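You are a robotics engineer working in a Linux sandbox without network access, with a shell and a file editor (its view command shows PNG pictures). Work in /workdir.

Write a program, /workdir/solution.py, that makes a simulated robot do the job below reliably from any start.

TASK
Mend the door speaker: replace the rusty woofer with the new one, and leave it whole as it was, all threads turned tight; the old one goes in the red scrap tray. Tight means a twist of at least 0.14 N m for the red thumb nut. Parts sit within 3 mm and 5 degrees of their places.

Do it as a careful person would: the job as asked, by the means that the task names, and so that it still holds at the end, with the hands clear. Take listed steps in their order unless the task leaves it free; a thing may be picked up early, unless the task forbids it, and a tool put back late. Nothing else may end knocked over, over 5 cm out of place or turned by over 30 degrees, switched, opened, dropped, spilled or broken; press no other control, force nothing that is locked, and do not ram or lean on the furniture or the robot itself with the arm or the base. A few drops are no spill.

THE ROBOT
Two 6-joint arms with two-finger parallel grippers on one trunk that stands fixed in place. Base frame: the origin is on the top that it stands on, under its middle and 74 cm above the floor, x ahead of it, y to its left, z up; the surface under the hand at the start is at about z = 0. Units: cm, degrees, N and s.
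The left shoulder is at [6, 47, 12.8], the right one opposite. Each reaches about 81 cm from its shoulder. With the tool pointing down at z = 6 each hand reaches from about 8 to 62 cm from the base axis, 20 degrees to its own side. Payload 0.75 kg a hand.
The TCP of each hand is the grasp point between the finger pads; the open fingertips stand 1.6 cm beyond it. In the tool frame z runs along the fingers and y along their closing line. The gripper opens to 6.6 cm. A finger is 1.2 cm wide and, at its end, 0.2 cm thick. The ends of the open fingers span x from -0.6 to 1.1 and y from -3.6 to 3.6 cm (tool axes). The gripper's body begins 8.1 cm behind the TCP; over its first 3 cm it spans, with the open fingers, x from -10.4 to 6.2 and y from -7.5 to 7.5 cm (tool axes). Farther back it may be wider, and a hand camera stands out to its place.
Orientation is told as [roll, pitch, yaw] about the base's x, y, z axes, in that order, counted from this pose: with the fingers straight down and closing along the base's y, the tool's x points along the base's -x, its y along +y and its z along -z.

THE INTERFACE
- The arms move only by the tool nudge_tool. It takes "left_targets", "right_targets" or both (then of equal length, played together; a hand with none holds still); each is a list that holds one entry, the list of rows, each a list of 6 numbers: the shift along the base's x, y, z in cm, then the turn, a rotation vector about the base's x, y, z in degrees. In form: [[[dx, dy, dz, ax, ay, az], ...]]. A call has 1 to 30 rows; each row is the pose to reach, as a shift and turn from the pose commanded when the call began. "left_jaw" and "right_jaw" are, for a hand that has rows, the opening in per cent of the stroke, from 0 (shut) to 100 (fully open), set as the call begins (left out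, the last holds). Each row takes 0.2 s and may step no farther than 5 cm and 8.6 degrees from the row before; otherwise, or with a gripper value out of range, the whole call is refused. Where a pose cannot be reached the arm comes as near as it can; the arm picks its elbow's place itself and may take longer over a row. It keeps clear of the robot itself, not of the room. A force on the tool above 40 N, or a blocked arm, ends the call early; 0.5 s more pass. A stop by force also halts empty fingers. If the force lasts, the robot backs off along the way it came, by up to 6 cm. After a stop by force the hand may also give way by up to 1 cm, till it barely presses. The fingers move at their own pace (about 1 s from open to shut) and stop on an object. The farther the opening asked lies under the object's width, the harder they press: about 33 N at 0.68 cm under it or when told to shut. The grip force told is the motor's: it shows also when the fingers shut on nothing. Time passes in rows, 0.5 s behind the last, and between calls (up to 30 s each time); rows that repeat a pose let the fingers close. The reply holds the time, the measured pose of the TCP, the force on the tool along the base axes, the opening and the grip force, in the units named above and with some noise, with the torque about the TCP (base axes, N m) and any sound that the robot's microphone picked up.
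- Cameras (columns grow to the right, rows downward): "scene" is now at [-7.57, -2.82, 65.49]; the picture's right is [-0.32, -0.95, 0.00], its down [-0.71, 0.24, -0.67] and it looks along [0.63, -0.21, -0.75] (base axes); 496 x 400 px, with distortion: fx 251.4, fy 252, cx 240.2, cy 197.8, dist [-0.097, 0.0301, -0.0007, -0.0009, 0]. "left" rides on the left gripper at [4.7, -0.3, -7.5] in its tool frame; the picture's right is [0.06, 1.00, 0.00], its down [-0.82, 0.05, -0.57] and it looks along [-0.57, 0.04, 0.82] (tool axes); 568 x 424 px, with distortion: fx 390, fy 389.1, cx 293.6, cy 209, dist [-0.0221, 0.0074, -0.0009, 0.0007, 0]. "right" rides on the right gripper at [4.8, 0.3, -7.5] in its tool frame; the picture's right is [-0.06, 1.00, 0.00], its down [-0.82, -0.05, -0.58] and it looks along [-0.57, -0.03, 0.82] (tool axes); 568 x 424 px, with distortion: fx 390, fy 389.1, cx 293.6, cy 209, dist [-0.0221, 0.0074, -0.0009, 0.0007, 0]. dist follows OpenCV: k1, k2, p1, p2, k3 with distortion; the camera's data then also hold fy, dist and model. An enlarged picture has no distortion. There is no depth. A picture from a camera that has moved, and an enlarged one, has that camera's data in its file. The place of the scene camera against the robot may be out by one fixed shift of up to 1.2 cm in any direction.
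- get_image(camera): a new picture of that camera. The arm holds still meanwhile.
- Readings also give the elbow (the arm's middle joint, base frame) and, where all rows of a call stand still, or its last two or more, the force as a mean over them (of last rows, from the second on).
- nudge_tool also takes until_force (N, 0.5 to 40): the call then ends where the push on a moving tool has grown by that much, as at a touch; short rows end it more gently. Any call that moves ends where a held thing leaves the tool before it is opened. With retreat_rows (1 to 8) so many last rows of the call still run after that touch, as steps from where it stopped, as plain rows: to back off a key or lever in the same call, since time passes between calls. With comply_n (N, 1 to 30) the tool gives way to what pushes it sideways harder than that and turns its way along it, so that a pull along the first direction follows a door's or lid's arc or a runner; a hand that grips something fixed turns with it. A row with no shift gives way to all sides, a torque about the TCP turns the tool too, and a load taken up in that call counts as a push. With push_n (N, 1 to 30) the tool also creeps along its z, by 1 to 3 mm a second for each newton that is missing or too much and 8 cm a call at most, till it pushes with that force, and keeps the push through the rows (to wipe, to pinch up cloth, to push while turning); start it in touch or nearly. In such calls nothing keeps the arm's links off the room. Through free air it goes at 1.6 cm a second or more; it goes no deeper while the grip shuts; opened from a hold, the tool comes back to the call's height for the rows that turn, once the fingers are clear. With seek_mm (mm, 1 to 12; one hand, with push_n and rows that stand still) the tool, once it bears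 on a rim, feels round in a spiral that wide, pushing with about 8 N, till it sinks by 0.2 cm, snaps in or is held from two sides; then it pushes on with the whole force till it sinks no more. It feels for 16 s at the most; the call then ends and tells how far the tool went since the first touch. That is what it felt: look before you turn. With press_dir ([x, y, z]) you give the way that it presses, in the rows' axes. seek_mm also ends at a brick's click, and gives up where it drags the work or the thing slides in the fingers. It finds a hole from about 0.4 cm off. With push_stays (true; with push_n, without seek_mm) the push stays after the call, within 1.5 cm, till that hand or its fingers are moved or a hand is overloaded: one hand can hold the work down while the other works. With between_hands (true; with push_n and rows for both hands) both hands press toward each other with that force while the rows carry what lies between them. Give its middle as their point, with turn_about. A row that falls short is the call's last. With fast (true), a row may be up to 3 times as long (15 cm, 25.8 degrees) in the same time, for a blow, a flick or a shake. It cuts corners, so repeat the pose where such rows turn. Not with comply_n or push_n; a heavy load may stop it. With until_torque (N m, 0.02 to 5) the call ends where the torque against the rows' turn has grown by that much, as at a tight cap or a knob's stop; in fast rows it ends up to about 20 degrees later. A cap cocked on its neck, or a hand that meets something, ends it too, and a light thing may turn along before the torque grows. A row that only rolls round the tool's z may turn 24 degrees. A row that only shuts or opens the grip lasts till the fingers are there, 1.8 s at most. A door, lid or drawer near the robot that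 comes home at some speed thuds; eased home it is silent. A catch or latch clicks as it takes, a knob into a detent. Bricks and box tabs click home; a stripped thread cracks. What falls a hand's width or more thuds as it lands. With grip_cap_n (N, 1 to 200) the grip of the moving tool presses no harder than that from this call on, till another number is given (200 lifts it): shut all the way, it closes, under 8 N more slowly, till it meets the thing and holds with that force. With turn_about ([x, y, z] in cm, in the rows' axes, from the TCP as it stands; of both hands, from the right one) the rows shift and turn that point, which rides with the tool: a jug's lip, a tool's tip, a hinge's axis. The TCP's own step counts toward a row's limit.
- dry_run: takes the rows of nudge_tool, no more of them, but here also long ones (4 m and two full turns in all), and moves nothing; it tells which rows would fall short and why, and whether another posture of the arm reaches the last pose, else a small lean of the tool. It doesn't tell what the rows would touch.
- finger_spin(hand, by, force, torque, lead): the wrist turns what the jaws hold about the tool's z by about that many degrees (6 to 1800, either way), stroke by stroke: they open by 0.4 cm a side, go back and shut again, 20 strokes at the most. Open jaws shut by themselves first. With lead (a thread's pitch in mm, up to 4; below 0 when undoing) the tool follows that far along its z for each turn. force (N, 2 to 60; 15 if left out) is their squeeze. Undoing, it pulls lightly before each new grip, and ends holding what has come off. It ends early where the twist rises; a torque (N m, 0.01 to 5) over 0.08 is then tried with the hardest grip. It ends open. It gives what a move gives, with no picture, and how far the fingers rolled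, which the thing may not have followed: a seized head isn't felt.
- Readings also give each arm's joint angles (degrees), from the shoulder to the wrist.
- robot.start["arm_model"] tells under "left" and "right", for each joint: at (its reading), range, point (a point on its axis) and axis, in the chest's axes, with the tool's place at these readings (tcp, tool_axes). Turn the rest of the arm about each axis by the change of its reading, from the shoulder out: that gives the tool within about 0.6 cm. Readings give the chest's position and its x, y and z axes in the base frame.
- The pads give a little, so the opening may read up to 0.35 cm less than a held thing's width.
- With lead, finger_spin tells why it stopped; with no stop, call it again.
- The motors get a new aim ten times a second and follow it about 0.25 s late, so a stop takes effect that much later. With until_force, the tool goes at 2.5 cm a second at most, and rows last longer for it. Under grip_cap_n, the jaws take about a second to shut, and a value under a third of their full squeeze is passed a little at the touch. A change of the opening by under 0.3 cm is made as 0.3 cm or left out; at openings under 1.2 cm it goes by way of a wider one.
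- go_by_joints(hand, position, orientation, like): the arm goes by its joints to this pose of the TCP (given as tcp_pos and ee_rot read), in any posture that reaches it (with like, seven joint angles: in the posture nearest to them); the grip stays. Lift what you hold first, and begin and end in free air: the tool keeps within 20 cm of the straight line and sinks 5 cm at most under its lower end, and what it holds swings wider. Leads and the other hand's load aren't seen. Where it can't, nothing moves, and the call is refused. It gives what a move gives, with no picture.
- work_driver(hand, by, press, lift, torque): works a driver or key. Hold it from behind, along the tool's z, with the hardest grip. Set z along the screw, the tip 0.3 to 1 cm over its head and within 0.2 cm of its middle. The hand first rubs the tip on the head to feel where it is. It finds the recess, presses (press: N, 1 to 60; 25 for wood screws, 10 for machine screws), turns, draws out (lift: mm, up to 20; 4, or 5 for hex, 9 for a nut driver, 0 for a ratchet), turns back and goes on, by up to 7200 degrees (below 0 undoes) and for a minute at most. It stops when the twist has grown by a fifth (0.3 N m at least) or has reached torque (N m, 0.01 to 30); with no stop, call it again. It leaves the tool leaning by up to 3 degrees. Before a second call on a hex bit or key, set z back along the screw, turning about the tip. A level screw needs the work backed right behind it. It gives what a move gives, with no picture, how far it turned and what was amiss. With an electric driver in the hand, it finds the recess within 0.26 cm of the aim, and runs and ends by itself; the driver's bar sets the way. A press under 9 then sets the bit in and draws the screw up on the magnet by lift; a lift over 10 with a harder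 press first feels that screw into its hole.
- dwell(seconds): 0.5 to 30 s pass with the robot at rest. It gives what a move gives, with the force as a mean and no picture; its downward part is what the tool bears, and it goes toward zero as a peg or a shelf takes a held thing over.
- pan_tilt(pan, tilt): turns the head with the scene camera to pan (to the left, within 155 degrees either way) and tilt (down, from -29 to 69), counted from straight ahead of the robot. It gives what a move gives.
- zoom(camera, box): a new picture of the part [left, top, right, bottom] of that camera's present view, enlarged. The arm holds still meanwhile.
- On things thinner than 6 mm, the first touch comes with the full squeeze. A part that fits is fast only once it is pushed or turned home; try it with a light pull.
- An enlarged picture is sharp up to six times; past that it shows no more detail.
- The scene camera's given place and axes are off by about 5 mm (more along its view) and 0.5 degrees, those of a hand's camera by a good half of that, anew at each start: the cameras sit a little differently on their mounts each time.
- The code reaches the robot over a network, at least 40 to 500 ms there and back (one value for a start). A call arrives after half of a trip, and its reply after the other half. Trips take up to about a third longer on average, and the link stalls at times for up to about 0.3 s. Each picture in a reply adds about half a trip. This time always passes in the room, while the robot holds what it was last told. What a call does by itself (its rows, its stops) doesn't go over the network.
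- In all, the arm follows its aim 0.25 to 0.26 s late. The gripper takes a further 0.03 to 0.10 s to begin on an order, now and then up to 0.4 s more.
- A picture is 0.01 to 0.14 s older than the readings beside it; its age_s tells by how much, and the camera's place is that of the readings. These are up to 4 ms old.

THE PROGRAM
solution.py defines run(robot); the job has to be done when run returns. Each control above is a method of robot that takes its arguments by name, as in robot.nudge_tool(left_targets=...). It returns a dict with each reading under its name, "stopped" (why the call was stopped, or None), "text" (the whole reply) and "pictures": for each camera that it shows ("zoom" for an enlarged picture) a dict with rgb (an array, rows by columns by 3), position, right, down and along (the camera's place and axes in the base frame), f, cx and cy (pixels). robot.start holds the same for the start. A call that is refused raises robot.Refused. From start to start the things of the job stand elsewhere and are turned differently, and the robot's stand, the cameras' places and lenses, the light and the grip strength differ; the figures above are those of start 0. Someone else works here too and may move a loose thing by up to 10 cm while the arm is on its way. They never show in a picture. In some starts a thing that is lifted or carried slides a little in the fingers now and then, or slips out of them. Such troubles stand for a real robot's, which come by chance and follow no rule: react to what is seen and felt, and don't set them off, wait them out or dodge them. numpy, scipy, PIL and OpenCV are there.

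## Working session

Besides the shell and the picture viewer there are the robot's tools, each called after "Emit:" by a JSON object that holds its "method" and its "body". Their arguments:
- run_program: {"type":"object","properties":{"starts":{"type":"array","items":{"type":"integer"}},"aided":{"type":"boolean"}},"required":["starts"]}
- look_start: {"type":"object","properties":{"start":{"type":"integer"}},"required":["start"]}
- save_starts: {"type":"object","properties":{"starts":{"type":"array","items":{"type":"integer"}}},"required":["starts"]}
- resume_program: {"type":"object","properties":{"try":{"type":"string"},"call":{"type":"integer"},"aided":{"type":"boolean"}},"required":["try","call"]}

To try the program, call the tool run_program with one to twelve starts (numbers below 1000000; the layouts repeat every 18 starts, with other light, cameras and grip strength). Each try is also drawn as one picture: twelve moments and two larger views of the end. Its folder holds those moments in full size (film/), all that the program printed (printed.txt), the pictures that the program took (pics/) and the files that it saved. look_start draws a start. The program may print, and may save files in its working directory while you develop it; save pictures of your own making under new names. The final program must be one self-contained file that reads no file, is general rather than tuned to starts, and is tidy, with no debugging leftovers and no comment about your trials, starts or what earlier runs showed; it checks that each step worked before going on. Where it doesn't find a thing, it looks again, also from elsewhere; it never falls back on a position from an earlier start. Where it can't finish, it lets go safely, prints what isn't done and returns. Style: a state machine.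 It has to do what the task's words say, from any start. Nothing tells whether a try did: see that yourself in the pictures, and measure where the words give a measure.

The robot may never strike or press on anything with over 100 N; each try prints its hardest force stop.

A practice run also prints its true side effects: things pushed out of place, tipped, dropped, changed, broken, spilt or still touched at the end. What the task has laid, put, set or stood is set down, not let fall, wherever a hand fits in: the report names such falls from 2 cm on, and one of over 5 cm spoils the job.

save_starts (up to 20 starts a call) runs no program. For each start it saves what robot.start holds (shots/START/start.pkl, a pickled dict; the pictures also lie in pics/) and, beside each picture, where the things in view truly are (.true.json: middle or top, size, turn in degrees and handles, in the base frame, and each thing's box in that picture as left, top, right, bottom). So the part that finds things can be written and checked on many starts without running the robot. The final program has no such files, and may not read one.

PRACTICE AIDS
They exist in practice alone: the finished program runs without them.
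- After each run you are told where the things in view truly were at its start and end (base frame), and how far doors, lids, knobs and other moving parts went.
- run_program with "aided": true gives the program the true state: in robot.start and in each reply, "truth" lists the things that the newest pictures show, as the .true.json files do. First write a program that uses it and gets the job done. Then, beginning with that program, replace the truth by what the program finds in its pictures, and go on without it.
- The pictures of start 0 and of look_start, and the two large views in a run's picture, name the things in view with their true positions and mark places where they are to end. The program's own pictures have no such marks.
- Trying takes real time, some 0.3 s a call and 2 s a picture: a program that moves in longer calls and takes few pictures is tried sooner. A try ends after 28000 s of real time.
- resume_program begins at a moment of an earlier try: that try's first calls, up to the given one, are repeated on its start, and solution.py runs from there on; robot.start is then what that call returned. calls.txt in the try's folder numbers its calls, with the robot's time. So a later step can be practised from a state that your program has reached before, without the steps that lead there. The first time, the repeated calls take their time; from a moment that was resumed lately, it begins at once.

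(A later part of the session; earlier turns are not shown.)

```bash
cd /workdir; cat > solution.py <<'EOF'
import numpy as np
from PIL import Image
def run(robot):
    for i,b in enumerate([[120,85,275,205],[125,105,205,165],[180,95,260,155],[135,145,215,205],[190,135,270,195],[115,210,185,280],[190,175,290,265],[260,160,350,235]]):
        r=robot.zoom(camera='scene',box=b)
        p=r['pictures']['zoom']
        print({k:v for k,v in p.items() if k!='rgb'},p['rgb'].shape, list(r.keys()))
    r=robot.zoom(camera='right',box=[320,220,568,424])
    print(r['text'])
    r=robot.get_image(camera='right')
    print(r['text'], list(r.keys()))
EOF
```

```text
(no output)
```

Emit:
{"method": "run_program", "body": {"starts": [0], "aided": true}}

```text
start 0: the program ran to its end; ended at 1 s after 10 calls; force stops 0; side effects: none; picture: runs/003_start0/film.png
truly, at the start (base frame, cm): new woofer middle [35.9, 11.7, 3.6], turned -9.0 degrees; grey splash cover middle [33.8, -14.8, 8.1], turned -90.0 degrees; scrap top [37.8, -39.1, 1.6], turned -90.0 degrees; green work shorts middle [33.2, 33.1, 3.4], its own corners (two of the hem, then the upper outer ends) [[32.2, 28.5, 0.1], [45.1, 29.4, 0.1], [45.0, 39.8, 0.5], [30.2, 42.4, 0.2]], the middle of its top edge [40.8, 35.1, 0.1], 18% lying open; red scrap tray middle [37.8, -39.1, 2.6], turned -90.0 degrees; speaker baffle middle [33.8, -14.8, 3.5], turned -90.0 degrees; green work board middle [35.8, -14.8, 0.6], turned -90.0 degrees
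truly, at the end (base frame, cm): new woofer middle [35.9, 11.7, 3.6], turned -9.0 degrees; grey splash cover middle [33.8, -14.8, 8.1], turned -90.0 degrees; scrap top [37.8, -39.1, 1.6], turned -90.0 degrees; green work shorts middle [33.2, 33.1, 3.4], its own corners (two of the hem, then the upper outer ends) [[32.2, 28.5, 0.1], [45.1, 29.4, 0.1], [45.0, 39.8, 0.5], [30.2, 42.4, 0.2]], the middle of its top edge [40.8, 35.1, 0.1], 18% lying open; red scrap tray middle [37.8, -39.1, 2.6], turned -90.0 degrees; speaker baffle middle [33.8, -14.8, 3.5], turned -90.0 degrees; green work board middle [35.8, -14.8, 0.6], turned -90.0 degrees
 f, cx and cy of its own', 'truth', 'pictures']
{'position': array([-7.57, -2.82, 65.49]), 'right': array([-0.3171, -0.9484,  0.    ]), 'down': array([-0.7077,  0.2366, -0.6657]), 'along': array([ 0.6314, -0.2111, -0.7462]), 'f': 1494.4, 'cx': 705.5, 'cy': 578.1, 'age_s': 0.073} (394, 496, 3) ['stopped', 'text', '5.94 times; it has an f, cx and cy of its own', 'truth', 'pictures']
{'position': array([-7.57, -2.82, 65.49]), 'right': array([-0.3171, -0.9484,  0.    ]), 'down': array([-0.7077,  0.2366, -0.6657]), 'along': array([ 0.6314, -0.2111, -0.7462]), 'f': 1529.0, 'cx': 373.1, 'cy': 645.3, 'age_s': 0.07} (394, 496, 3) ['stopped', 'text', '6.08 times; it has an f, cx and cy of its own', 'truth', 'pictures']
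{'position': array([-7.57, -2.82, 65.49]), 'right': array([-0.3171, -0.9484,  0.    ]), 'down': array([-0.7077,  0.2366, -0.6657]), 'along': array([ 0.6314, -0.2111, -0.7462]), 'f': 1520.6, 'cx': 648.4, 'cy': 337.0, 'age_s': 0.076} (394, 496, 3) ['stopped', 'text', '6.05 times; it has an f, cx and cy of its own', 'truth', 'pictures']
{'position': array([-7.57, -2.82, 65.49]), 'right': array([-0.3171, -0.9484,  0.    ]), 'down': array([-0.7077,  0.2366, -0.6657]), 'along': array([ 0.6314, -0.2111, -0.7462]), 'f': 1546.0, 'cx': 311.1, 'cy': 399.8, 'age_s': 0.092} (394, 496, 3) ['stopped', 'text', '6.15 times; it has an f, cx and cy of its own', 'truth', 'pictures']
{'position': array([-7.57, -2.82, 65.49]), 'right': array([-0.3171, -0.9484,  0.    ]), 'down': array([-0.7077,  0.2366, -0.6657]), 'along': array([ 0.6314, -0.2111, -0.7462]), 'f': 1365.6, 'cx': 749.4, 'cy': -66.4, 'age_s': 0.075} (394, 496, 3) ['stopped', 'text', '5.43 times; it has an f, cx and cy of its own', 'truth', 'pictures']
{'position': array([-7.57, -2.82, 65.49]), 'right': array([-0.3171, -0.9484,  0.    ]), 'down': array([-0.7077,  0.2366, -0.6657]), 'along': array([ 0.6314, -0.2111, -0.7462]), 'f': 1092.7, 'cx': 248.5, 'cy': 99.3, 'age_s': 0.091} (394, 496, 3) ['stopped', 'text', '4.35 times; it has an f, cx and cy of its own', 'truth', 'pictures']
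{'position': array([-7.57, -2.82, 65.49]), 'right': array([-0.3171, -0.9484,  0.    ]), 'down': array([-0.7077,  0.2366, -0.6657]), 'along': array([ 0.6314, -0.2111, -0.7462]), 'f': 1296.7, 'cx': -92.7, 'cy': 198.4, 'age_s': 0.074} (394, 496, 3) ['stopped', 'text', '5.16 times; it has an f, cx and cy of its own', 'truth', 'pictures']
2.03 times; it has an f, cx and cy of its own
taken ['stopped', 'text', 'taken', 'truth', 'pictures']
```

```bash
cd /workdir; ls -R runs/003_start0; cat runs/003_start0/calls.txt; python3 -c "
import numpy as np,glob
from PIL import Image
fs=sorted(glob.glob('runs/003_start0/pics/*zoom*.png'))
print(fs)
ims=[np.array(Image.open(f).convert('RGB').resize((496,394))) for f in fs]
Image.fromarray(np.vstack([np.hstack(ims[r*3:r*3+3]) for r in range(3)])).save('/tmp/m0.png')
"
```

```text
runs/003_start0:
calls.txt
film
film.png
pics
printed.txt
solution.py

runs/003_start0/film:
00_0s.png
01_0s.png
02_0s.png
03_0s.png
04_0s.png
05_0s.png
06_1s.png
07_1s.png
08_1s.png
09_1s.png
10_1s.png
11_1s.png

runs/003_start0/pics:
000_left.json
000_left.png
000_right.json
000_right.png
000_scene.json
000_scene.png
001_zoom.json
001_zoom.png
002_zoom.json
002_zoom.png
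003_zoom.json
003_zoom.png
004_zoom.json
004_zoom.png
005_zoom.json
005_zoom.png
006_zoom.json
006_zoom.png
007_zoom.json
007_zoom.png
008_zoom.json
008_zoom.png
009_zoom.json
009_zoom.png
010_right.json
010_right.png
1 0.1 s zoom
2 0.2 s zoom
3 0.4 s zoom
4 0.5 s zoom
5 0.7 s zoom
6 0.8 s zoom
7 0.9 s zoom
8 1.1 s zoom
9 1.2 s zoom
10 1.4 s get_image
['runs/003_start0/pics/001_zoom.png', 'runs/003_start0/pics/002_zoom.png', 'runs/003_start0/pics/003_zoom.png', 'runs/003_start0/pics/004_zoom.png', 'runs/003_start0/pics/005_zoom.png', 'runs/003_start0/pics/006_zoom.png', 'runs/003_start0/pics/007_zoom.png', 'runs/003_start0/pics/008_zoom.png', 'runs/003_start0/pics/009_zoom.png']
```

View /tmp/m0.png

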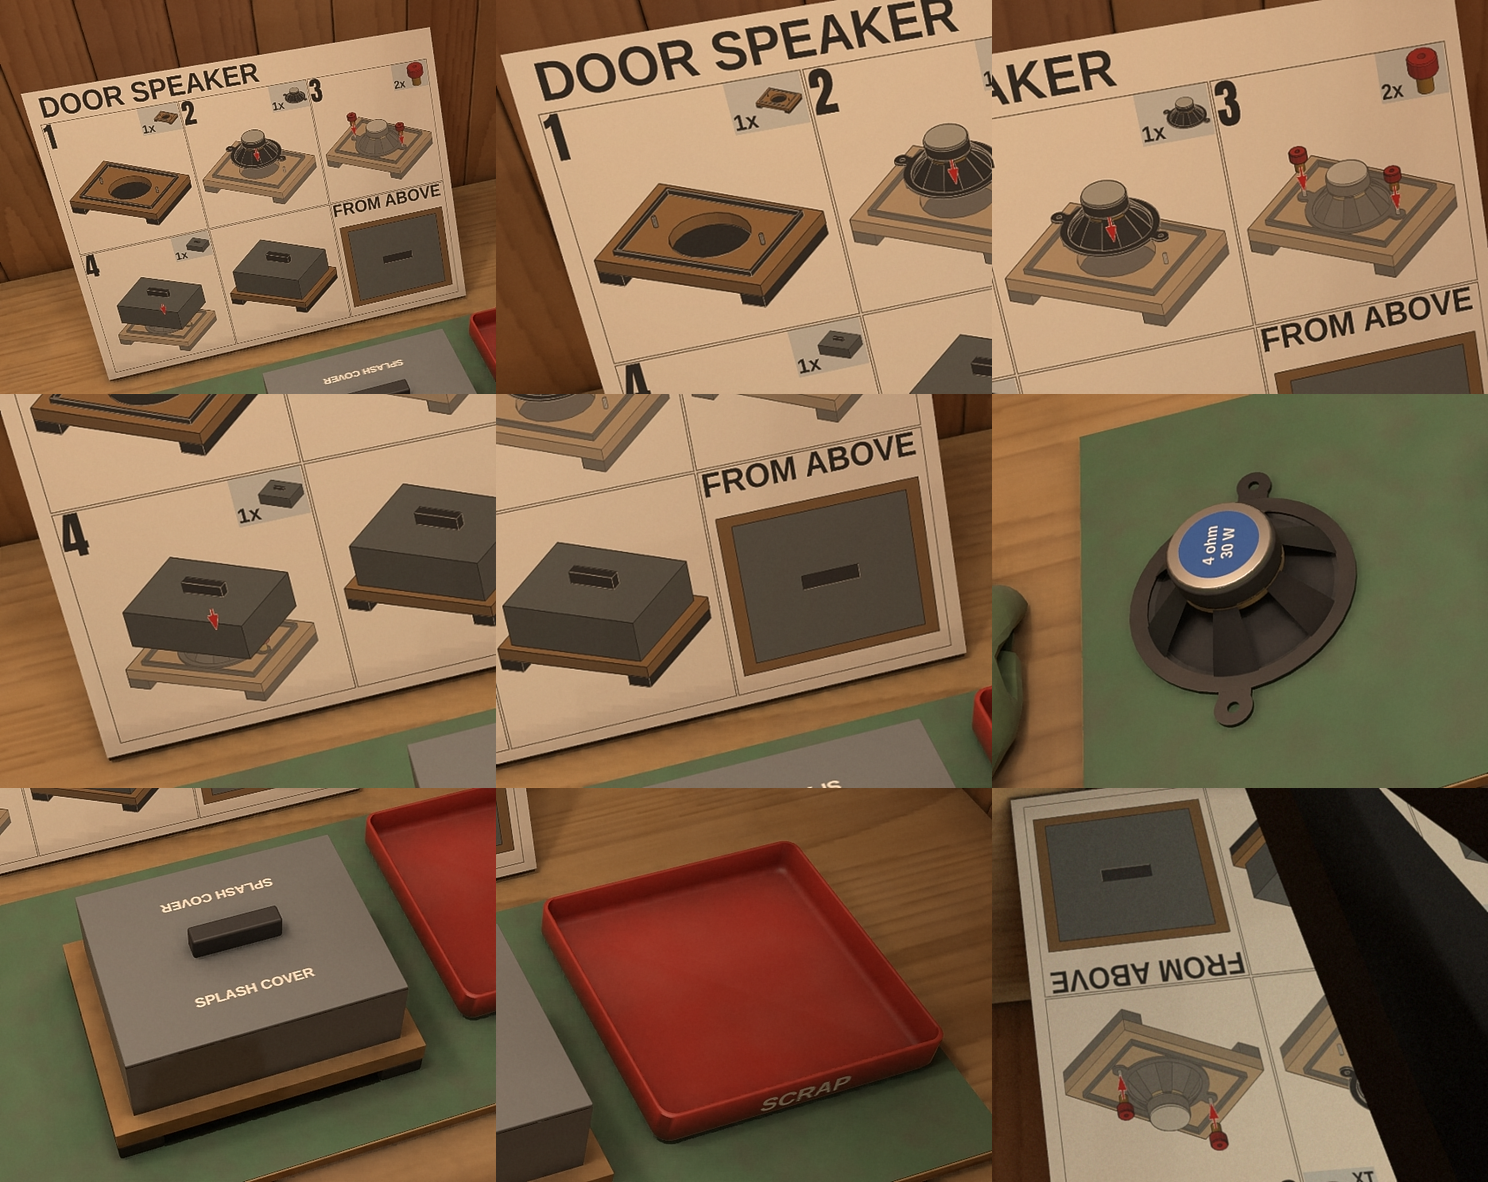

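```bash
mkdir -p /workdir/dev; cd /workdir; cat > dev/xlib.py <<'EOF'
import numpy as np, pickle, cv2
from scipy.spatial.transform import Rotation as Rot
np.set_printoptions(precision=2, suppress=True, linewidth=200)
R0=np.diag([-1.,1.,-1.])
def rpy(a): return Rot.from_euler('xyz',a,degrees=True).as_matrix()@R0
def torpy(R): return Rot.from_matrix(R@R0).as_euler('xyz',degrees=True)
def rv(R): return Rot.from_matrix(R).as_rotvec(degrees=True)
class X:
    def __init__(s,robot):
        s.r=robot; s.last=dict(robot.start); s.log=[]; s.n=0
        s.truth=robot.start.get('truth')
    def call(s,name,**k):
        r=getattr(s.r,name)(**k); s.n+=1
        s.last.update(r)
        if r.get('truth'): s.truth=r['truth']
        e={a:b for a,b in r.items() if a!='pictures'}
        e['pics']=list(r.get('pictures',{}).keys())
        s.log.append((s.n,name,k,e,{a:b for a,b in s.last.items() if a.startswith('left') or a.startswith('right')}))
        return r
    def save(s): pickle.dump(s.log,open('log.pkl','wb'))
    def pos(s,h): return np.array(s.last[h+'_tcp_pos'])
    def rot(s,h): return rpy(s.last[h+'_ee_rot'])
    def show(s,h,tag=''):
        l=s.last
        print(s.n,tag,'t',l['time_s'],'p',l[h+'_tcp_pos'],'r',l[h+'_ee_rot'],'F',l[h+'_wrist_force'],'T',l[h+'_wrist_torque'],'w',l[h+'_grip_width'],l[h+'_finger_force'],'q',l[h+'_joint angles'],l['stopped'] or '')
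    def nudge(s,h,d,w=(0,0,0),jaw=None,step=2.5,astep=7,hold=0,tag='',**k):
        d=np.array(d,float); w=np.array(w,float)
        n=int(max(1,np.ceil(np.linalg.norm(d)/step),np.ceil(np.linalg.norm(w)/astep)))
        rows=[list(np.r_[d,w]*(i+1)/n) for i in range(n)]
        rows+=[rows[-1]]*hold
        a={h+'_targets':[[[float(v) for v in r] for r in rows]]}
        if jaw is not None: a[h+'_jaw']=jaw
        r=s.call('nudge_tool',**a,**k); s.show(h,tag or f'nudge {d} {w}')
        return r
    def goto(s,h,p,a,n=1,**k):
        for i in range(n):
            r=s.nudge(h,np.array(p)-s.pos(h),rv(rpy(a)@s.rot(h).T),tag=f'goto {np.array(p)} {np.array(a)}',**k)
        return r
    def thing(s,n):
        return [t for t in s.truth if n in t['name']][0]
    def zoom_at(s,cam,P,half):
        p=s.call('get_image',camera=cam)['pictures'][cam]
        d=np.array(P)-p['position']; z=d@p['along']
        u=p['cx']+p['f']*(d@p['right'])/z; v=p['cy']+p['f']*(d@p['down'])/z
        H,W=p['rgb'].shape[:2]
        hw=half*p['f']/z; hh=hw*H/W
        u=np.clip(u,hw,W-hw); v=np.clip(v,hh,H-hh)
        return s.call('zoom',camera=cam,box=[int(u-hw),int(v-hh),int(u+hw),int(v+hh)])
EOF
cat > dev/e1.py <<'EOF'
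def run(robot):
    x=X(robot); h='right'
    try:
        c=np.array(x.thing('cover')['centre']); c[2]=0
        r=x.goto(h,c+[0,0,26],[0,0,90]); print(r['text']); print(r.keys(), r['pictures'].keys())
        x.goto(h,c+[0,0,26],[0,0,90],n=2)
        x.call('get_image',camera='right')
        x.goto(h,c+[0,0,16],[0,0,90],n=2)
        x.call('get_image',camera='right')
        x.zoom_at('scene',c+[0,0,12],12)
        x.goto(h,c+[0,0,12.2],[0,0,90],n=2)
        x.call('get_image',camera='right')
        x.zoom_at('scene',c+[0,0,12],12)
        r=x.nudge(h,[0,0,0],jaw=0,hold=5); print(r['text'])
        x.call('get_image',camera='right')
        x.zoom_at('scene',c+[0,0,12],12)
        r=x.nudge(h,[0,0,10],step=1); print(r['text'])
        x.call('get_image',camera='right')
        x.zoom_at('scene',c+[0,0,12],16)
        print(x.truth)
        x.goto(h,[10,-20,22],[0,0,90])
        x.goto(h,[10,-20,11],[0,0,90])
        r=x.nudge(h,[0,0,-5],step=0.5,until_force=6); print(r['text'])
        x.nudge(h,[0,0,0],jaw=100,hold=3)
        x.nudge(h,[0,0,10])
        x.zoom_at('scene',c+[0,0,6],14)
        x.zoom_at('scene',c+[0,0,6],8)
        print(x.truth)
        x.goto(h,c+[-4,0,24],[0,0,0])
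        x.call('get_image',camera='right')
        x.goto(h,c+[-2,0,16],[0,0,0])
        x.call('get_image',camera='right')
        print(x.truth)
    finally: x.save()
EOF
cat dev/xlib.py dev/e1.py > solution.py
```

```text
(no output)
```

Emit:
{"method": "run_program", "body": {"starts": [0], "aided": true}}

```text
start 0: the program ran to its end; ended at 31 s after 35 calls; force stops 0; side effects: sp pod was pushed out of place; picture: runs/004_start0/film.png
truly, at the start (base frame, cm): new woofer middle [35.9, 11.7, 3.6], turned -9.0 degrees; grey splash cover middle [33.8, -14.8, 8.1], turned -90.0 degrees; scrap top [37.8, -39.1, 1.6], turned -90.0 degrees; green work shorts middle [33.2, 33.1, 3.4], its own corners (two of the hem, then the upper outer ends) [[32.2, 28.5, 0.1], [45.1, 29.4, 0.1], [45.0, 39.8, 0.5], [30.2, 42.4, 0.2]], the middle of its top edge [40.8, 35.1, 0.1], 18% lying open; red scrap tray middle [37.8, -39.1, 2.6], turned -90.0 degrees; speaker baffle middle [33.8, -14.8, 3.5], turned -90.0 degrees; green work board middle [35.8, -14.8, 0.6], turned -90.0 degrees
truly, at the end (base frame, cm): new woofer middle [35.9, 11.7, 3.6], turned -9.0 degrees; grey splash cover middle [9.8, -21.1, 6.9], turned -97.0 degrees; scrap top [37.8, -39.1, 1.6], turned -90.0 degrees; green work board middle [35.8, -14.8, 0.6], turned -90.0 degrees; green work shorts middle [33.2, 33.1, 3.4], its own corners (two of the hem, then the upper outer ends) [[32.2, 28.5, 0.1], [45.1, 29.4, 0.1], [45.0, 39.8, 0.5], [30.2, 42.4, 0.2]], the middle of its top edge [40.8, 35.1, 0.1], 18% lying open; speaker baffle middle [9.8, -21.1, 2.3], turned -97.0 degrees; red scrap tray middle [37.8, -39.1, 2.6], turned -90.0 degrees; speaker leaflet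 middle [63.2, -11.2, 13.3], turned -90.0 degrees
 'foot_top_z': [1.2, 6.0], 'handles': [[35.9, 11.7, 5.1]]}, {'name': 'grey splash cover', 'centre': [9.8, -21.1, 6.9], 'size': [18.1, 13.9, 7.5], 'yaw': -97.0, 'tilt': 0, 'foot_top_z': [3.1, 10.6], 'handles': [[9.8, -21.1, 9.8]]}, {'name': 'speaker baffle', 'centre': [9.8, -21.1, 2.3], 'size': [21.0, 16.0, 4.5], 'yaw': -97.0, 'tilt': 0, 'foot_top_z': [0.0, 4.5]}, {'name': 'green work shorts', 'centre': [33.2, 33.1, 3.4], 'corners': [[22.7, 38.6, 0.1], [25.8, 23.8, 3.4], [48.1, 29.3, 0.2], [45.6, 41.2, 0.3]], 'top_z': 11.5, 'own_corners': [[32.2, 28.5, 0.1], [45.1, 29.4, 0.1], [45.0, 39.8, 0.5], [30.2, 42.4, 0.2]], 'lies_open': 0.18, 'neck': [40.8, 35.1, 0.1]}, {'name': 'green work board', 'centre': [35.8, -14.8, 0.6], 'size': [70.0, 28.0, 1.2], 'yaw': -90.0, 'tilt': 0, 'foot_top_z': [0.0, 1.2]}, {'name': 'red scrap tray', 'centre': [37.8, -39.1, 2.6], 'size': [19.0, 19.0, 2.8], 'yaw': -90.0, 'tilt': 0, 'foot_top_z': [1.2, 4.0]}]
32 goto [ 29.8 -14.8  24. ] [0 0 0] t 29.0 p [29.72, -14.79, 24.93] r [-0.4, -1.4, 0.4] F [-7.3, -8.3, -6.2] T [0.25, -0.12, 0.04] w 6.59 0.1 q [54.3, 7.8, 0.0, 76.1, -1.3, 95.6, 53.8] 
34 goto [ 31.8 -14.8  16. ] [0 0 0] t 30.5 p [31.87, -14.72, 16.36] r [0.1, -0.4, -0.5] F [0.1, 1.6, 4.0] T [-0.22, 0.09, -0.03] w 6.59 0.0 q [51.4, 11.2, 0.0, 88.0, -0.3, 80.6, 52.0] 
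[{'name': 'new woofer', 'centre': [35.9, 11.7, 3.6], 'size': [15.5, 11.8, 4.8], 'yaw': -9.0, 'tilt': 0, 'foot_top_z': [1.2, 6.0], 'handles': [[35.9, 11.7, 5.1]]}, {'name': 'grey splash cover', 'centre': [9.8, -21.1, 6.9], 'size': [18.1, 13.9, 7.5], 'yaw': -97.0, 'tilt': 0, 'foot_top_z': [3.1, 10.6], 'handles': [[9.8, -21.1, 9.8]]}, {'name': 'green work board', 'centre': [35.8, -14.8, 0.6], 'size': [70.0, 28.0, 1.2], 'yaw': -90.0, 'tilt': 0, 'foot_top_z': [0.0, 1.2]}, {'name': 'green work shorts', 'centre': [33.2, 33.1, 3.4], 'corners': [[22.7, 38.6, 0.1], [25.8, 23.8, 3.4], [48.1, 29.3, 0.2], [45.6, 41.2, 0.3]], 'top_z': 11.5, 'own_corners': [[32.2, 28.5, 0.1], [45.1, 29.4, 0.1], [45.0, 39.8, 0.5], [30.2, 42.4, 0.2]], 'lies_open': 0.18, 'neck': [40.8, 35.1, 0.1]}, {'name': 'speaker baffle', 'centre': [9.8, -21.1, 2.3], 'size': [21.0, 16.0, 4.5], 'yaw': -97.0, 'tilt': 0, 'foot_top_z': [0.0, 4.5]}, {'name': 'red scrap tray', 'centre': [37.8, -39.1, 2.6], 'size': [19.0, 19.0, 2.8], 'yaw': -90.0, 'tilt': 0, 'foot_top_z': [1.2, 4.0]}, {'name': 'speaker leaflet', 'centre': [63.2, -11.2, 13.3], 'size': [42.0, 19.3, 26.5], 'yaw': -90.0, 'tilt': 0, 'foot_top_z': [0.0, 26.5]}]
```

```bash
cd /workdir; cut -c1-330 runs/004_start0/printed.txt | grep -v "^\[{" ; ls runs/004_start0/pics | grep png | tr '\n' ' '
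```

```text
1 goto [ 33.8 -14.8  26. ] [ 0  0 90] t 3.2 p [33.49, -15.22, 26.06] r [1.2, 0.2, 89.4] F [-7.5, -9.4, -5.5] T [-0.11, -0.01, -0.01] w 6.6 0.1 q [48.8, 13.6, 0.0, 65.9, 0.7, 101.4, -40.6] 
time_s: 3.2
left_tcp_pos: [39.55, 47.06, 20.37]
left_ee_rot: [0.0, 0.6, -0.1]
left_wrist_force: [0.9, 0.4, 0.8]
left_wrist_torque: [-0.09, 0.22, -0.06]
left_grip_width: 6.6
left_finger_force: 0.0
left_joint angles: [-0.1, -3.9, 0.0, 99.2, 0.0, 85.4, -0.2]
left_elbow: [9.89, 47.01, 43.08]
right_tcp_pos: [33.49, -15.22, 26.06]
right_ee_rot: [1.2, 0.2, 89.4]
right_wrist_force: [-7.5, -9.4, -5.5]
right_wrist_torque: [-0.11, -0.01, -0.01]
right_grip_width: 6.6
right_finger_force: 0.1
right_joint angles: [48.8, 13.6, 0.0, 65.9, 0.7, 101.4, -40.6]
right_elbow: [14.5, -37.3, 40.62]
right joints allow a turn about the tool's z of: [210.0, -130.0]
chest position: [0.01, -0.02, 12.8]
chest axes: [[1.0, 0.0, 0.0], [0.0, 1.0, 0.0], [0.0, 0.0, 1.0]]
head pan, tilt: [-18.5, 48.3]
dict_keys(['stopped', 'text', 'time_s', 'left_tcp_pos', 'left_ee_rot', 'left_wrist_force', 'left_wrist_torque', 'left_grip_width', 'left_finger_force', 'left_joint angles', 'left_elbow', 'right_tcp_pos', 'right_ee_rot', 'right_wrist_force', 'right_wrist_torque', 'right_grip_width', 'right_finger_force', 'right_joint angles', 'ri
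2 goto [ 33.8 -14.8  26. ] [ 0  0 90] t 4.0 p [33.75, -14.78, 25.94] r [0.1, 0.0, 90.4] F [-7.5, -8.7, -5.8] T [-0.19, 0.22, 0.0] w 6.6 0.0 q [49.3, 14.0, 0.0, 65.5, 0.0, 100.6, -41.2] 
3 goto [ 33.8 -14.8  26. ] [ 0  0 90] t 4.8 p [33.87, -14.59, 25.97] r [-0.1, -0.1, 90.4] F [-6.7, -9.2, -5.1] T [-0.05, 0.09, 0.02] w 6.6 0.1 q [49.3, 14.3, 0.0, 65.0, 0.0, 100.5, -41.2] 
5 goto [ 33.8 -14.8  16. ] [ 0  0 90] t 6.3 p [34.04, -14.68, 15.77] r [0.1, 0.4, 90.0] F [4.8, 5.2, 3.5] T [-0.13, 0.2, -0.01] w 6.6 0.1 q [49.2, 14.5, 0.0, 84.4, -0.2, 81.5, -40.8] 
6 goto [ 33.8 -14.8  16. ] [ 0  0 90] t 7.1 p [33.83, -14.86, 15.29] r [0.4, 0.8, 90.0] F [7.8, 9.4, 3.5] T [-0.2, 0.15, 0.04] w 6.6 0.0 q [49.2, 14.5, 0.0, 85.4, -0.3, 81.1, -40.8] 
10 goto [ 33.8 -14.8  12.2] [ 0  0 90] t 8.6 p [33.69, -14.72, 12.78] r [-0.3, -0.8, 89.9] F [4.4, 4.4, 2.6] T [-0.23, 0.16, -0.02] w 6.6 0.0 q [49.2, 14.4, 0.0, 90.3, 0.3, 74.5, -40.8] 
11 goto [ 33.8 -14.8  12.2] [ 0  0 90] t 9.4 p [33.69, -14.8, 12.59] r [-0.4, -0.7, 90.0] F [0.9, 0.1, 2.3] T [-0.04, 0.08, 0.03] w 6.6 0.1 q [49.2, 14.4, 0.0, 90.6, 0.1, 74.2, -40.8] 
15 nudge [0. 0. 0.] [0. 0. 0.] t 12.4 p [33.82, -14.93, 12.58] r [-0.5, -0.4, 90.7] F [-1.1, -3.6, 0.7] T [0.24, -0.27, 0.25] w 1.45 33.1 q [49.2, 14.5, 0.0, 90.6, -0.2, 74.3, -41.5] 
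time_s: 12.4
left_tcp_pos: [39.56, 47.03, 20.34]
left_ee_rot: [0.1, 0.6, -0.2]
left_wrist_force: [0.9, 0.5, 1.4]
left_mean force: [0.53, 0.34, 0.75]
left_wrist_torque: [-0.04, 0.12, 0.02]
left_grip_width: 6.6
left_finger_force: 0.0
left_joint angles: [0.0, -3.9, 0.0, 99.2, -0.1, 85.3, -0.2]
left_elbow: [9.89, 47.01, 43.08]
right_tcp_pos: [33.82, -14.93, 12.58]
right_ee_rot: [-0.5, -0.4, 90.7]
right_wrist_force: [-1.1, -3.6, 0.7]
right_mean force: [-1.2, -2.93, 0.13]
right_wrist_torque: [0.24, -0.27, 0.25]
right_grip_width: 1.45
right_finger_force: 33.1
right_joint angles: [49.2, 14.5, 0.0, 90.6, -0.2, 74.3, -41.5]
right_elbow: [14.72, -37.01, 40.39]
right joints allow a turn about the tool's z of: [210.0, -130.0]
chest position: [0.01, -0.02, 12.8]
chest axes: [[1.0, 0.0, 0.0], [0.0, 1.0, 0.0], [0.0, 0.0, 1.0]]
head pan, tilt: [-18.5, 48.3]
19 nudge [ 0.  0. 10.] [0. 0. 0.] t 15.5 p [33.8, -14.84, 20.37] r [1.3, 1.7, 90.2] F [-4.7, -4.7, -17.7] T [0.15, -0.32, -0.01] w 1.34 33.0 q [49.2, 14.5, 0.0, 75.6, -0.1, 92.1, -41.0] 
time_s: 15.5
left_tcp_pos: [39.57, 47.02, 20.36]
left_ee_rot: [0.1, 0.6, -0.2]
left_wrist_force: [0.6, 0.1, 0.3]
left_wrist_torque: [-0.08, 0.09, -0.02]
left_grip_width: 6.6
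left_finger_force: 0.0
left_joint angles: [0.0, -3.9, 0.0, 99.2, -0.1, 85.3, -0.2]
left_elbow: [9.89, 47.01, 43.08]
right_tcp_pos: [33.8, -14.84, 20.37]
right_ee_rot: [1.3, 1.7, 90.2]
right_wrist_force: [-4.7, -4.7, -17.7]
right_wrist_torque: [0.15, -0.32, -0.01]
right_grip_width: 1.34
right_finger_force: 33.0
right_joint angles: [49.2, 14.5, 0.0, 75.6, -0.1, 92.1, -41.0]
right_elbow: [14.72, -37.01, 40.39]
right joints allow a turn about the tool's z of: [210.0, -130.0]
chest position: [0.01, -0.02, 12.8]
chest axes: [[1.0, 0.0, -0.0001], [0.0, 1.0, 0.0001], [0.0001, -0.0001, 1.0]]
head pan, tilt: [-18.5, 48.3]
23 goto [ 10 -20  22] [ 0  0 90] t 18.5 p [10.16, -19.35, 23.1] r [-1.9, 0.0, 89.7] F [1.3, 11.0, -8.6] T [0.31, -0.05, 0.08] w 1.34 33.2 q [82.8, -15.2, 0.0, 105.7, -1.9, 89.3, -6.9] 
24 goto [ 10 -20  11] [ 0  0 90] t 20.1 p [9.75, -20.99, 12.19] r [-0.4, -1.6, 90.1] F [-1.1, -0.1, -6.1] T [-0.3, -0.08, 0.03] w 1.34 32.8 q [81.9, -15.2, 0.0, 127.0, -0.2, 66.5, -8.1] 
25 nudge [ 0.  0. -5.] [0. 0. 0.] t 21.5 p [9.6, -20.94, 11.26] r [-0.1, -1.9, 90.1] F [-1.1, -4.0, -3.5] T [0.19, -0.15, -0.03] w 1.34 33.0 q [82.0, -14.6, 0.0, 128.4, 0.2, 64.3, -8.2] stopped in row 4 (right hand): the force on the tool changed by as much as was asked; the commanded pose now lies on the row's line, as far alon
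time_s: 21.5
left_tcp_pos: [39.58, 47.02, 20.36]
left_ee_rot: [0.1, 0.6, -0.2]
left_wrist_force: [0.1, 0.5, -0.1]
left_wrist_torque: [-0.06, 0.05, 0.0]
left_grip_width: 6.6
left_finger_force: 0.0
left_joint angles: [0.0, -3.9, 0.0, 99.3, -0.1, 85.2, -0.2]
left_elbow: [9.89, 47.01, 43.08]
right_tcp_pos: [9.6, -20.94, 11.26]
right_ee_rot: [-0.1, -1.9, 90.1]
right_wrist_force: [-1.1, -4.0, -3.5]
right_wrist_torque: [0.19, -0.15, -0.03]
right_grip_width: 1.34
right_finger_force: 33.0
right_joint angles: [82.0, -14.6, 0.0, 128.4, 0.2, 64.3, -8.2]
right_elbow: [5.69, -48.8, 43.3]
right joints allow a turn about the tool's z of: [180.0, -160.0]
chest position: [0.01, -0.02, 12.8]
chest axes: [[1.0, 0.0, 0.0], [0.0, 1.0, 0.0], [0.0, 0.0, 1.0]]
head pan, tilt: [-18.5, 48.3]
stopped in row 4 (right hand): the force on the tool changed by as much as was asked; the commanded pose now lies on the row's line, as far along as the tool got
26 nudge [0. 0. 0.] [0. 0. 0.] t 23.7 p [9.7, -20.91, 11.3] r [-0.4, -2.0, 90.2] F [-0.4, -2.5, -0.6] T [-0.14, 0.07, 0.0] w 6.59 0.1 q [82.0, -14.6, 0.0, 128.3, -0.1, 64.3, -8.2] 
27 nudge [ 0.  0. 10.] [0. 0. 0.] t 25.1 p [9.8, -20.69, 20.46] r [-0.2, -1.0, 90.1] F [-0.7, 1.9, -5.4] T [0.22, 0.04, -0.03] w 6.59 0.0 q [81.9, -18.0, 0.0, 113.3, -0.1, 83.8, -8.2] 
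32 goto [ 29.8 -14.8  24. ] [0 0 0] t 29.0 p [29.72, -14.79, 24.93] r [-0.4, -1.4, 0.4] F [-7.3, -8.3, -6.2] T [0.25, -0.12, 0.04] w 6.59 0.1 q [54.3, 7.8, 0.0, 76.1, -1.3, 95.6, 53.8] 
34 goto [ 31.8 -14.8  16. ] [0 0 0] t 30.5 p [31.87, -14.72, 16.36] r [0.1, -0.4, -0.5] F [0.1, 1.6, 4.0] T [-0.22, 0.09, -0.03] w 6.59 0.0 q [51.4, 11.2, 0.0, 88.0, -0.3, 80.6, 52.0] 
000_left.png 000_right.png 000_scene.png 004_right.png 008_right.png 009_scene.png 010_zoom.png 013_right.png 014_scene.png 015_zoom.png 017_right.png 018_scene.png 019_zoom.png 021_right.png 022_scene.png 023_zoom.png 030_scene.png 031_zoom.png 032_scene.png 033_zoom.png 035_right.png 038_right.png 
```

View /workdir/runs/004_start0/film.png

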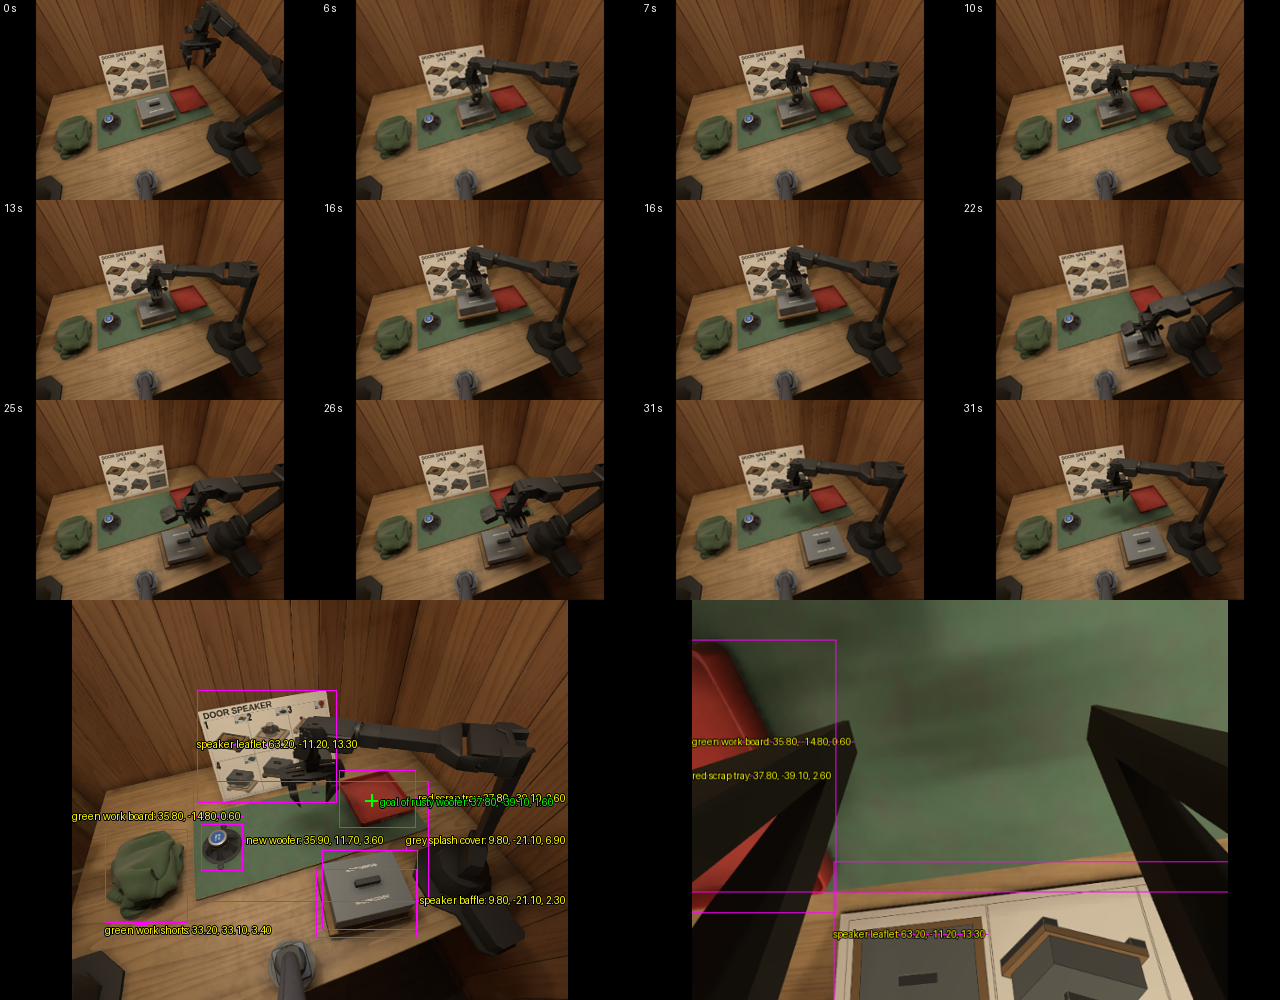

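```bash
cd /workdir; cat > dev/mont.py <<'EOF'
#!/usr/bin/env python3
import sys,glob,numpy as np
from PIL import Image, ImageDraw
# usage: mont.py run cols scale id id ...
run=glob.glob(f'/workdir/runs/{sys.argv[1]}*')[0]; cols=int(sys.argv[2]); sc=float(sys.argv[3])
fs=[]
for a in sys.argv[4:]:
    if a=='all': fs+=sorted(glob.glob(run+'/pics/*.png'))
    elif '-' in a and a[0].isdigit():
        lo,hi=map(int,a.split('-'))
        for i in range(lo,hi+1): fs+=sorted(glob.glob(run+'/pics/%03d_*.png'%i))
    elif a.isdigit(): fs+=sorted(glob.glob(run+'/pics/%03d_*.png'%int(a)))
    else: fs+=sorted(glob.glob(run+'/'+a))
W,H=int(568*sc),int(424*sc)
M=Image.new('RGB',(W*cols,H*((len(fs)+cols-1)//cols)))
for i,f in enumerate(fs):
    im=Image.open(f).convert('RGB'); k=min(W/im.width,H/im.height); im=im.resize((int(im.width*k),int(im.height*k)),Image.LANCZOS)
    ImageDraw.Draw(im).text((3,3),f.split('/')[-1],fill=(255,255,0))
    M.paste(im,((i%cols)*W,(i//cols)*H))
M.save('/tmp/m.png'); print(len(fs),M.size)
EOF
chmod +x dev/mont.py; dev/mont.py 004 3 0.9 4 8 10 13 15 17 19 21 23
```

```text
9 (1533, 1143)
```

View /tmp/m.png

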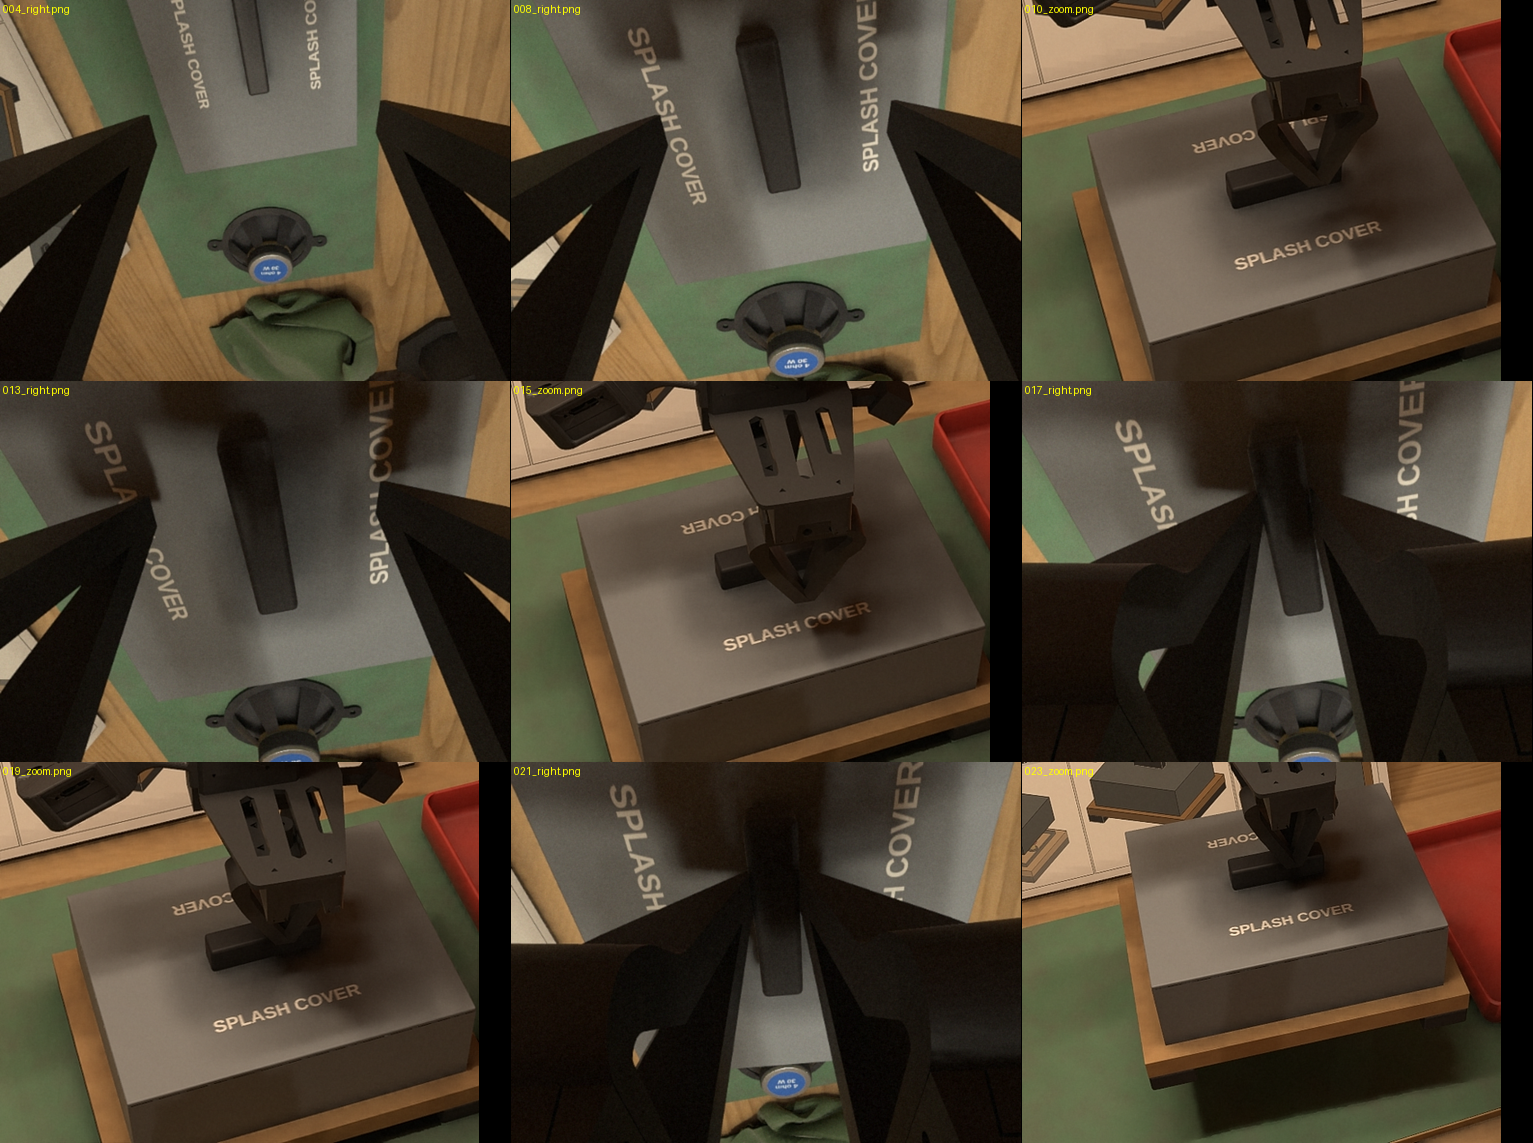

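```bash
cd /workdir; cat >> dev/xlib.py <<'EOF'
def lean(yaw,axis,deg): return torpy(Rot.from_rotvec(np.array(axis,float)*deg,degrees=True).as_matrix()@rpy([0,0,yaw]))
EOF
cat > dev/e2.py <<'EOF'
def run(robot):
    x=X(robot); h='right'; g='left'
    try:
        c=np.array(x.thing('cover')['centre']); c[2]=0
        x.goto(h,c+[0,0,26],[0,0,-90],n=2)
        x.goto(h,c+[0,0,16],[0,0,-90],n=2)
        x.call('get_image',camera='right')
        a=lean(90,[1,0,0],-30)
        x.goto(g,[35,40,30],[0,0,0])
        x.goto(g,c+[0,22,22],a,n=2,step=3)
        x.goto(g,c+[0,12,10],a,n=2,jaw=0)
        x.call('get_image',camera='left')
        x.zoom_at('scene',c+[0,8,10],16)
        x.goto(g,c+[0,10.8,7],a,n=2)
        x.call('get_image',camera='left')
        x.zoom_at('scene',c+[0,10,6],9)
    finally: x.save()
EOF
cat dev/xlib.py dev/e2.py > solution.py
```

```text
(no output)
```

Emit:
{"method": "run_program", "body": {"starts": [0], "aided": true}}

```text
start 0: the program ran to its end; ended at 18 s after 18 calls; force stops 0; side effects: none; picture: runs/005_start0/film.png
truly, at the start (base frame, cm): new woofer middle [35.9, 11.7, 3.6], turned -9.0 degrees; grey splash cover middle [33.8, -14.8, 8.1], turned -90.0 degrees; scrap top [37.8, -39.1, 1.6], turned -90.0 degrees; green work shorts middle [33.2, 33.1, 3.4], its own corners (two of the hem, then the upper outer ends) [[32.2, 28.5, 0.1], [45.1, 29.4, 0.1], [45.0, 39.8, 0.5], [30.2, 42.4, 0.2]], the middle of its top edge [40.8, 35.1, 0.1], 18% lying open; red scrap tray middle [37.8, -39.1, 2.6], turned -90.0 degrees; speaker baffle middle [33.8, -14.8, 3.5], turned -90.0 degrees; green work board middle [35.8, -14.8, 0.6], turned -90.0 degrees
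truly, at the end (base frame, cm): new woofer middle [35.9, 11.7, 3.6], turned -9.0 degrees; grey splash cover middle [33.8, -14.8, 8.1], turned -90.0 degrees; scrap top [37.8, -39.1, 1.6], turned -90.0 degrees; speaker baffle middle [33.8, -14.8, 3.5], turned -90.0 degrees; green work board middle [35.8, -14.8, 0.6], turned -90.0 degrees; red scrap tray middle [37.8, -39.1, 2.6], turned -90.0 degrees; speaker leaflet middle [63.2, -11.2, 13.3], turned -90.0 degrees; green work shorts middle [33.2, 33.1, 3.4], its own corners (two of the hem, then the upper outer ends) [[32.2, 28.5, 0.1], [45.1, 29.4, 0.1], [45.0, 39.8, 0.5], [30.2, 42.4, 0.2]], the middle of its top edge [40.8, 35.1, 0.1], 18% lying open
1 goto [ 33.8 -14.8  26. ] [  0   0 -90] t 3.2 p [33.43, -15.23, 26.05] r [-0.2, -1.4, -89.7] F [-7.2, -9.4, -4.8] T [-0.19, 0.18, 0.04] w 6.6 0.1 q [49.5, 13.6, 0.0, 65.8, -0.7, 101.7, 139.1] 
2 goto [ 33.8 -14.8  26. ] [  0   0 -90] t 4.0 p [33.7, -14.65, 25.98] r [-0.1, -0.3, -90.1] F [-7.9, -8.3, -5.8] T [-0.28, 0.13, 0.02] w 6.6 0.0 q [49.5, 14.4, 0.0, 64.9, -0.1, 101.0, 139.5] 
3 goto [ 33.8 -14.8  16. ] [  0   0 -90] t 5.4 p [34.1, -14.47, 15.85] r [0.2, 0.0, -90.2] F [4.7, 5.4, 4.1] T [-0.24, 0.09, -0.03] w 6.6 0.1 q [49.2, 14.5, 0.0, 84.2, -0.1, 81.2, 139.4] 
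4 goto [ 33.8 -14.8  16. ] [  0   0 -90] t 6.2 p [33.94, -14.83, 15.36] r [-0.5, -0.4, -90.2] F [6.7, 7.9, 1.9] T [-0.17, 0.05, -0.01] w 6.6 0.0 q [49.0, 14.5, 0.0, 85.2, 0.2, 80.9, 139.1] 
6 goto [35 40 30] [0 0 0] t 8.2 p [35.57, 40.19, 29.45] r [0.4, 1.5, 0.2] F [-0.8, 0.0, -8.4] T [-0.04, -0.23, -0.01] w 6.6 0.1 q [13.0, -8.4, 0.0, 86.7, -0.1, 103.3, 13.1] 
7 goto [33.8  7.2 22. ] [-0. 30. 90.] t 11.6 p [33.15, 7.54, 22.39] r [0.5, 26.4, 89.8] F [-7.1, 9.2, -3.6] T [0.22, 0.16, -0.1] w 6.6 0.1 q [48.2, 9.9, 0.0, 82.0, 19.0, 69.1, 134.0] 
8 goto [33.8  7.2 22. ] [-0. 30. 90.] t 12.3 p [33.85, 6.61, 22.24] r [-0.6, 30.3, 90.1] F [3.8, -4.4, 5.1] T [0.23, 0.13, -0.06] w 6.6 0.2 q [47.6, 10.0, 0.0, 83.5, 21.6, 64.4, 132.3] 
9 goto [33.8 -2.8 10. ] [-0. 30. 90.] t 14.3 p [33.96, -2.2, 9.64] r [0.1, 29.7, 90.3] F [-7.8, 11.4, -0.8] T [0.26, 0.13, -0.12] w 0.0 24.5 q [54.6, 28.8, 0.0, 79.2, 22.1, 49.2, 133.7] 
10 goto [33.8 -2.8 10. ] [-0. 30. 90.] t 15.1 p [33.77, -2.94, 9.91] r [-0.1, 30.1, 89.9] F [-8.2, 12.0, -1.3] T [-0.21, -0.11, 0.11] w 0.0 24.9 q [55.2, 29.5, 0.0, 77.6, 22.1, 49.6, 134.1] 
14 goto [33.8 -4.   7. ] [-0. 30. 90.] t 16.5 p [33.53, -3.84, 7.2] r [0.1, 29.7, 90.0] F [-6.1, 8.5, 1.1] T [0.23, 0.1, -0.11] w 0.0 24.4 q [56.0, 32.7, 0.0, 77.4, 22.5, 46.9, 133.8] 
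15 goto [33.8 -4.   7. ] [-0. 30. 90.] t 17.3 p [33.59, -4.17, 6.85] r [0.4, 30.1, 89.9] F [-8.5, 11.9, 0.0] T [0.18, 0.04, -0.05] w 0.0 24.1 q [56.0, 33.4, 0.0, 77.0, 23.3, 46.6, 133.1]
```

```bash
cd /workdir; dev/mont.py 005 3 0.9 'pics/0[0-9][1-9]*_[rlz]*.png' 'pics/0[1-9]0*_[rlz]*.png' 'film/11*'
```

```text
6 (1533, 762)
```

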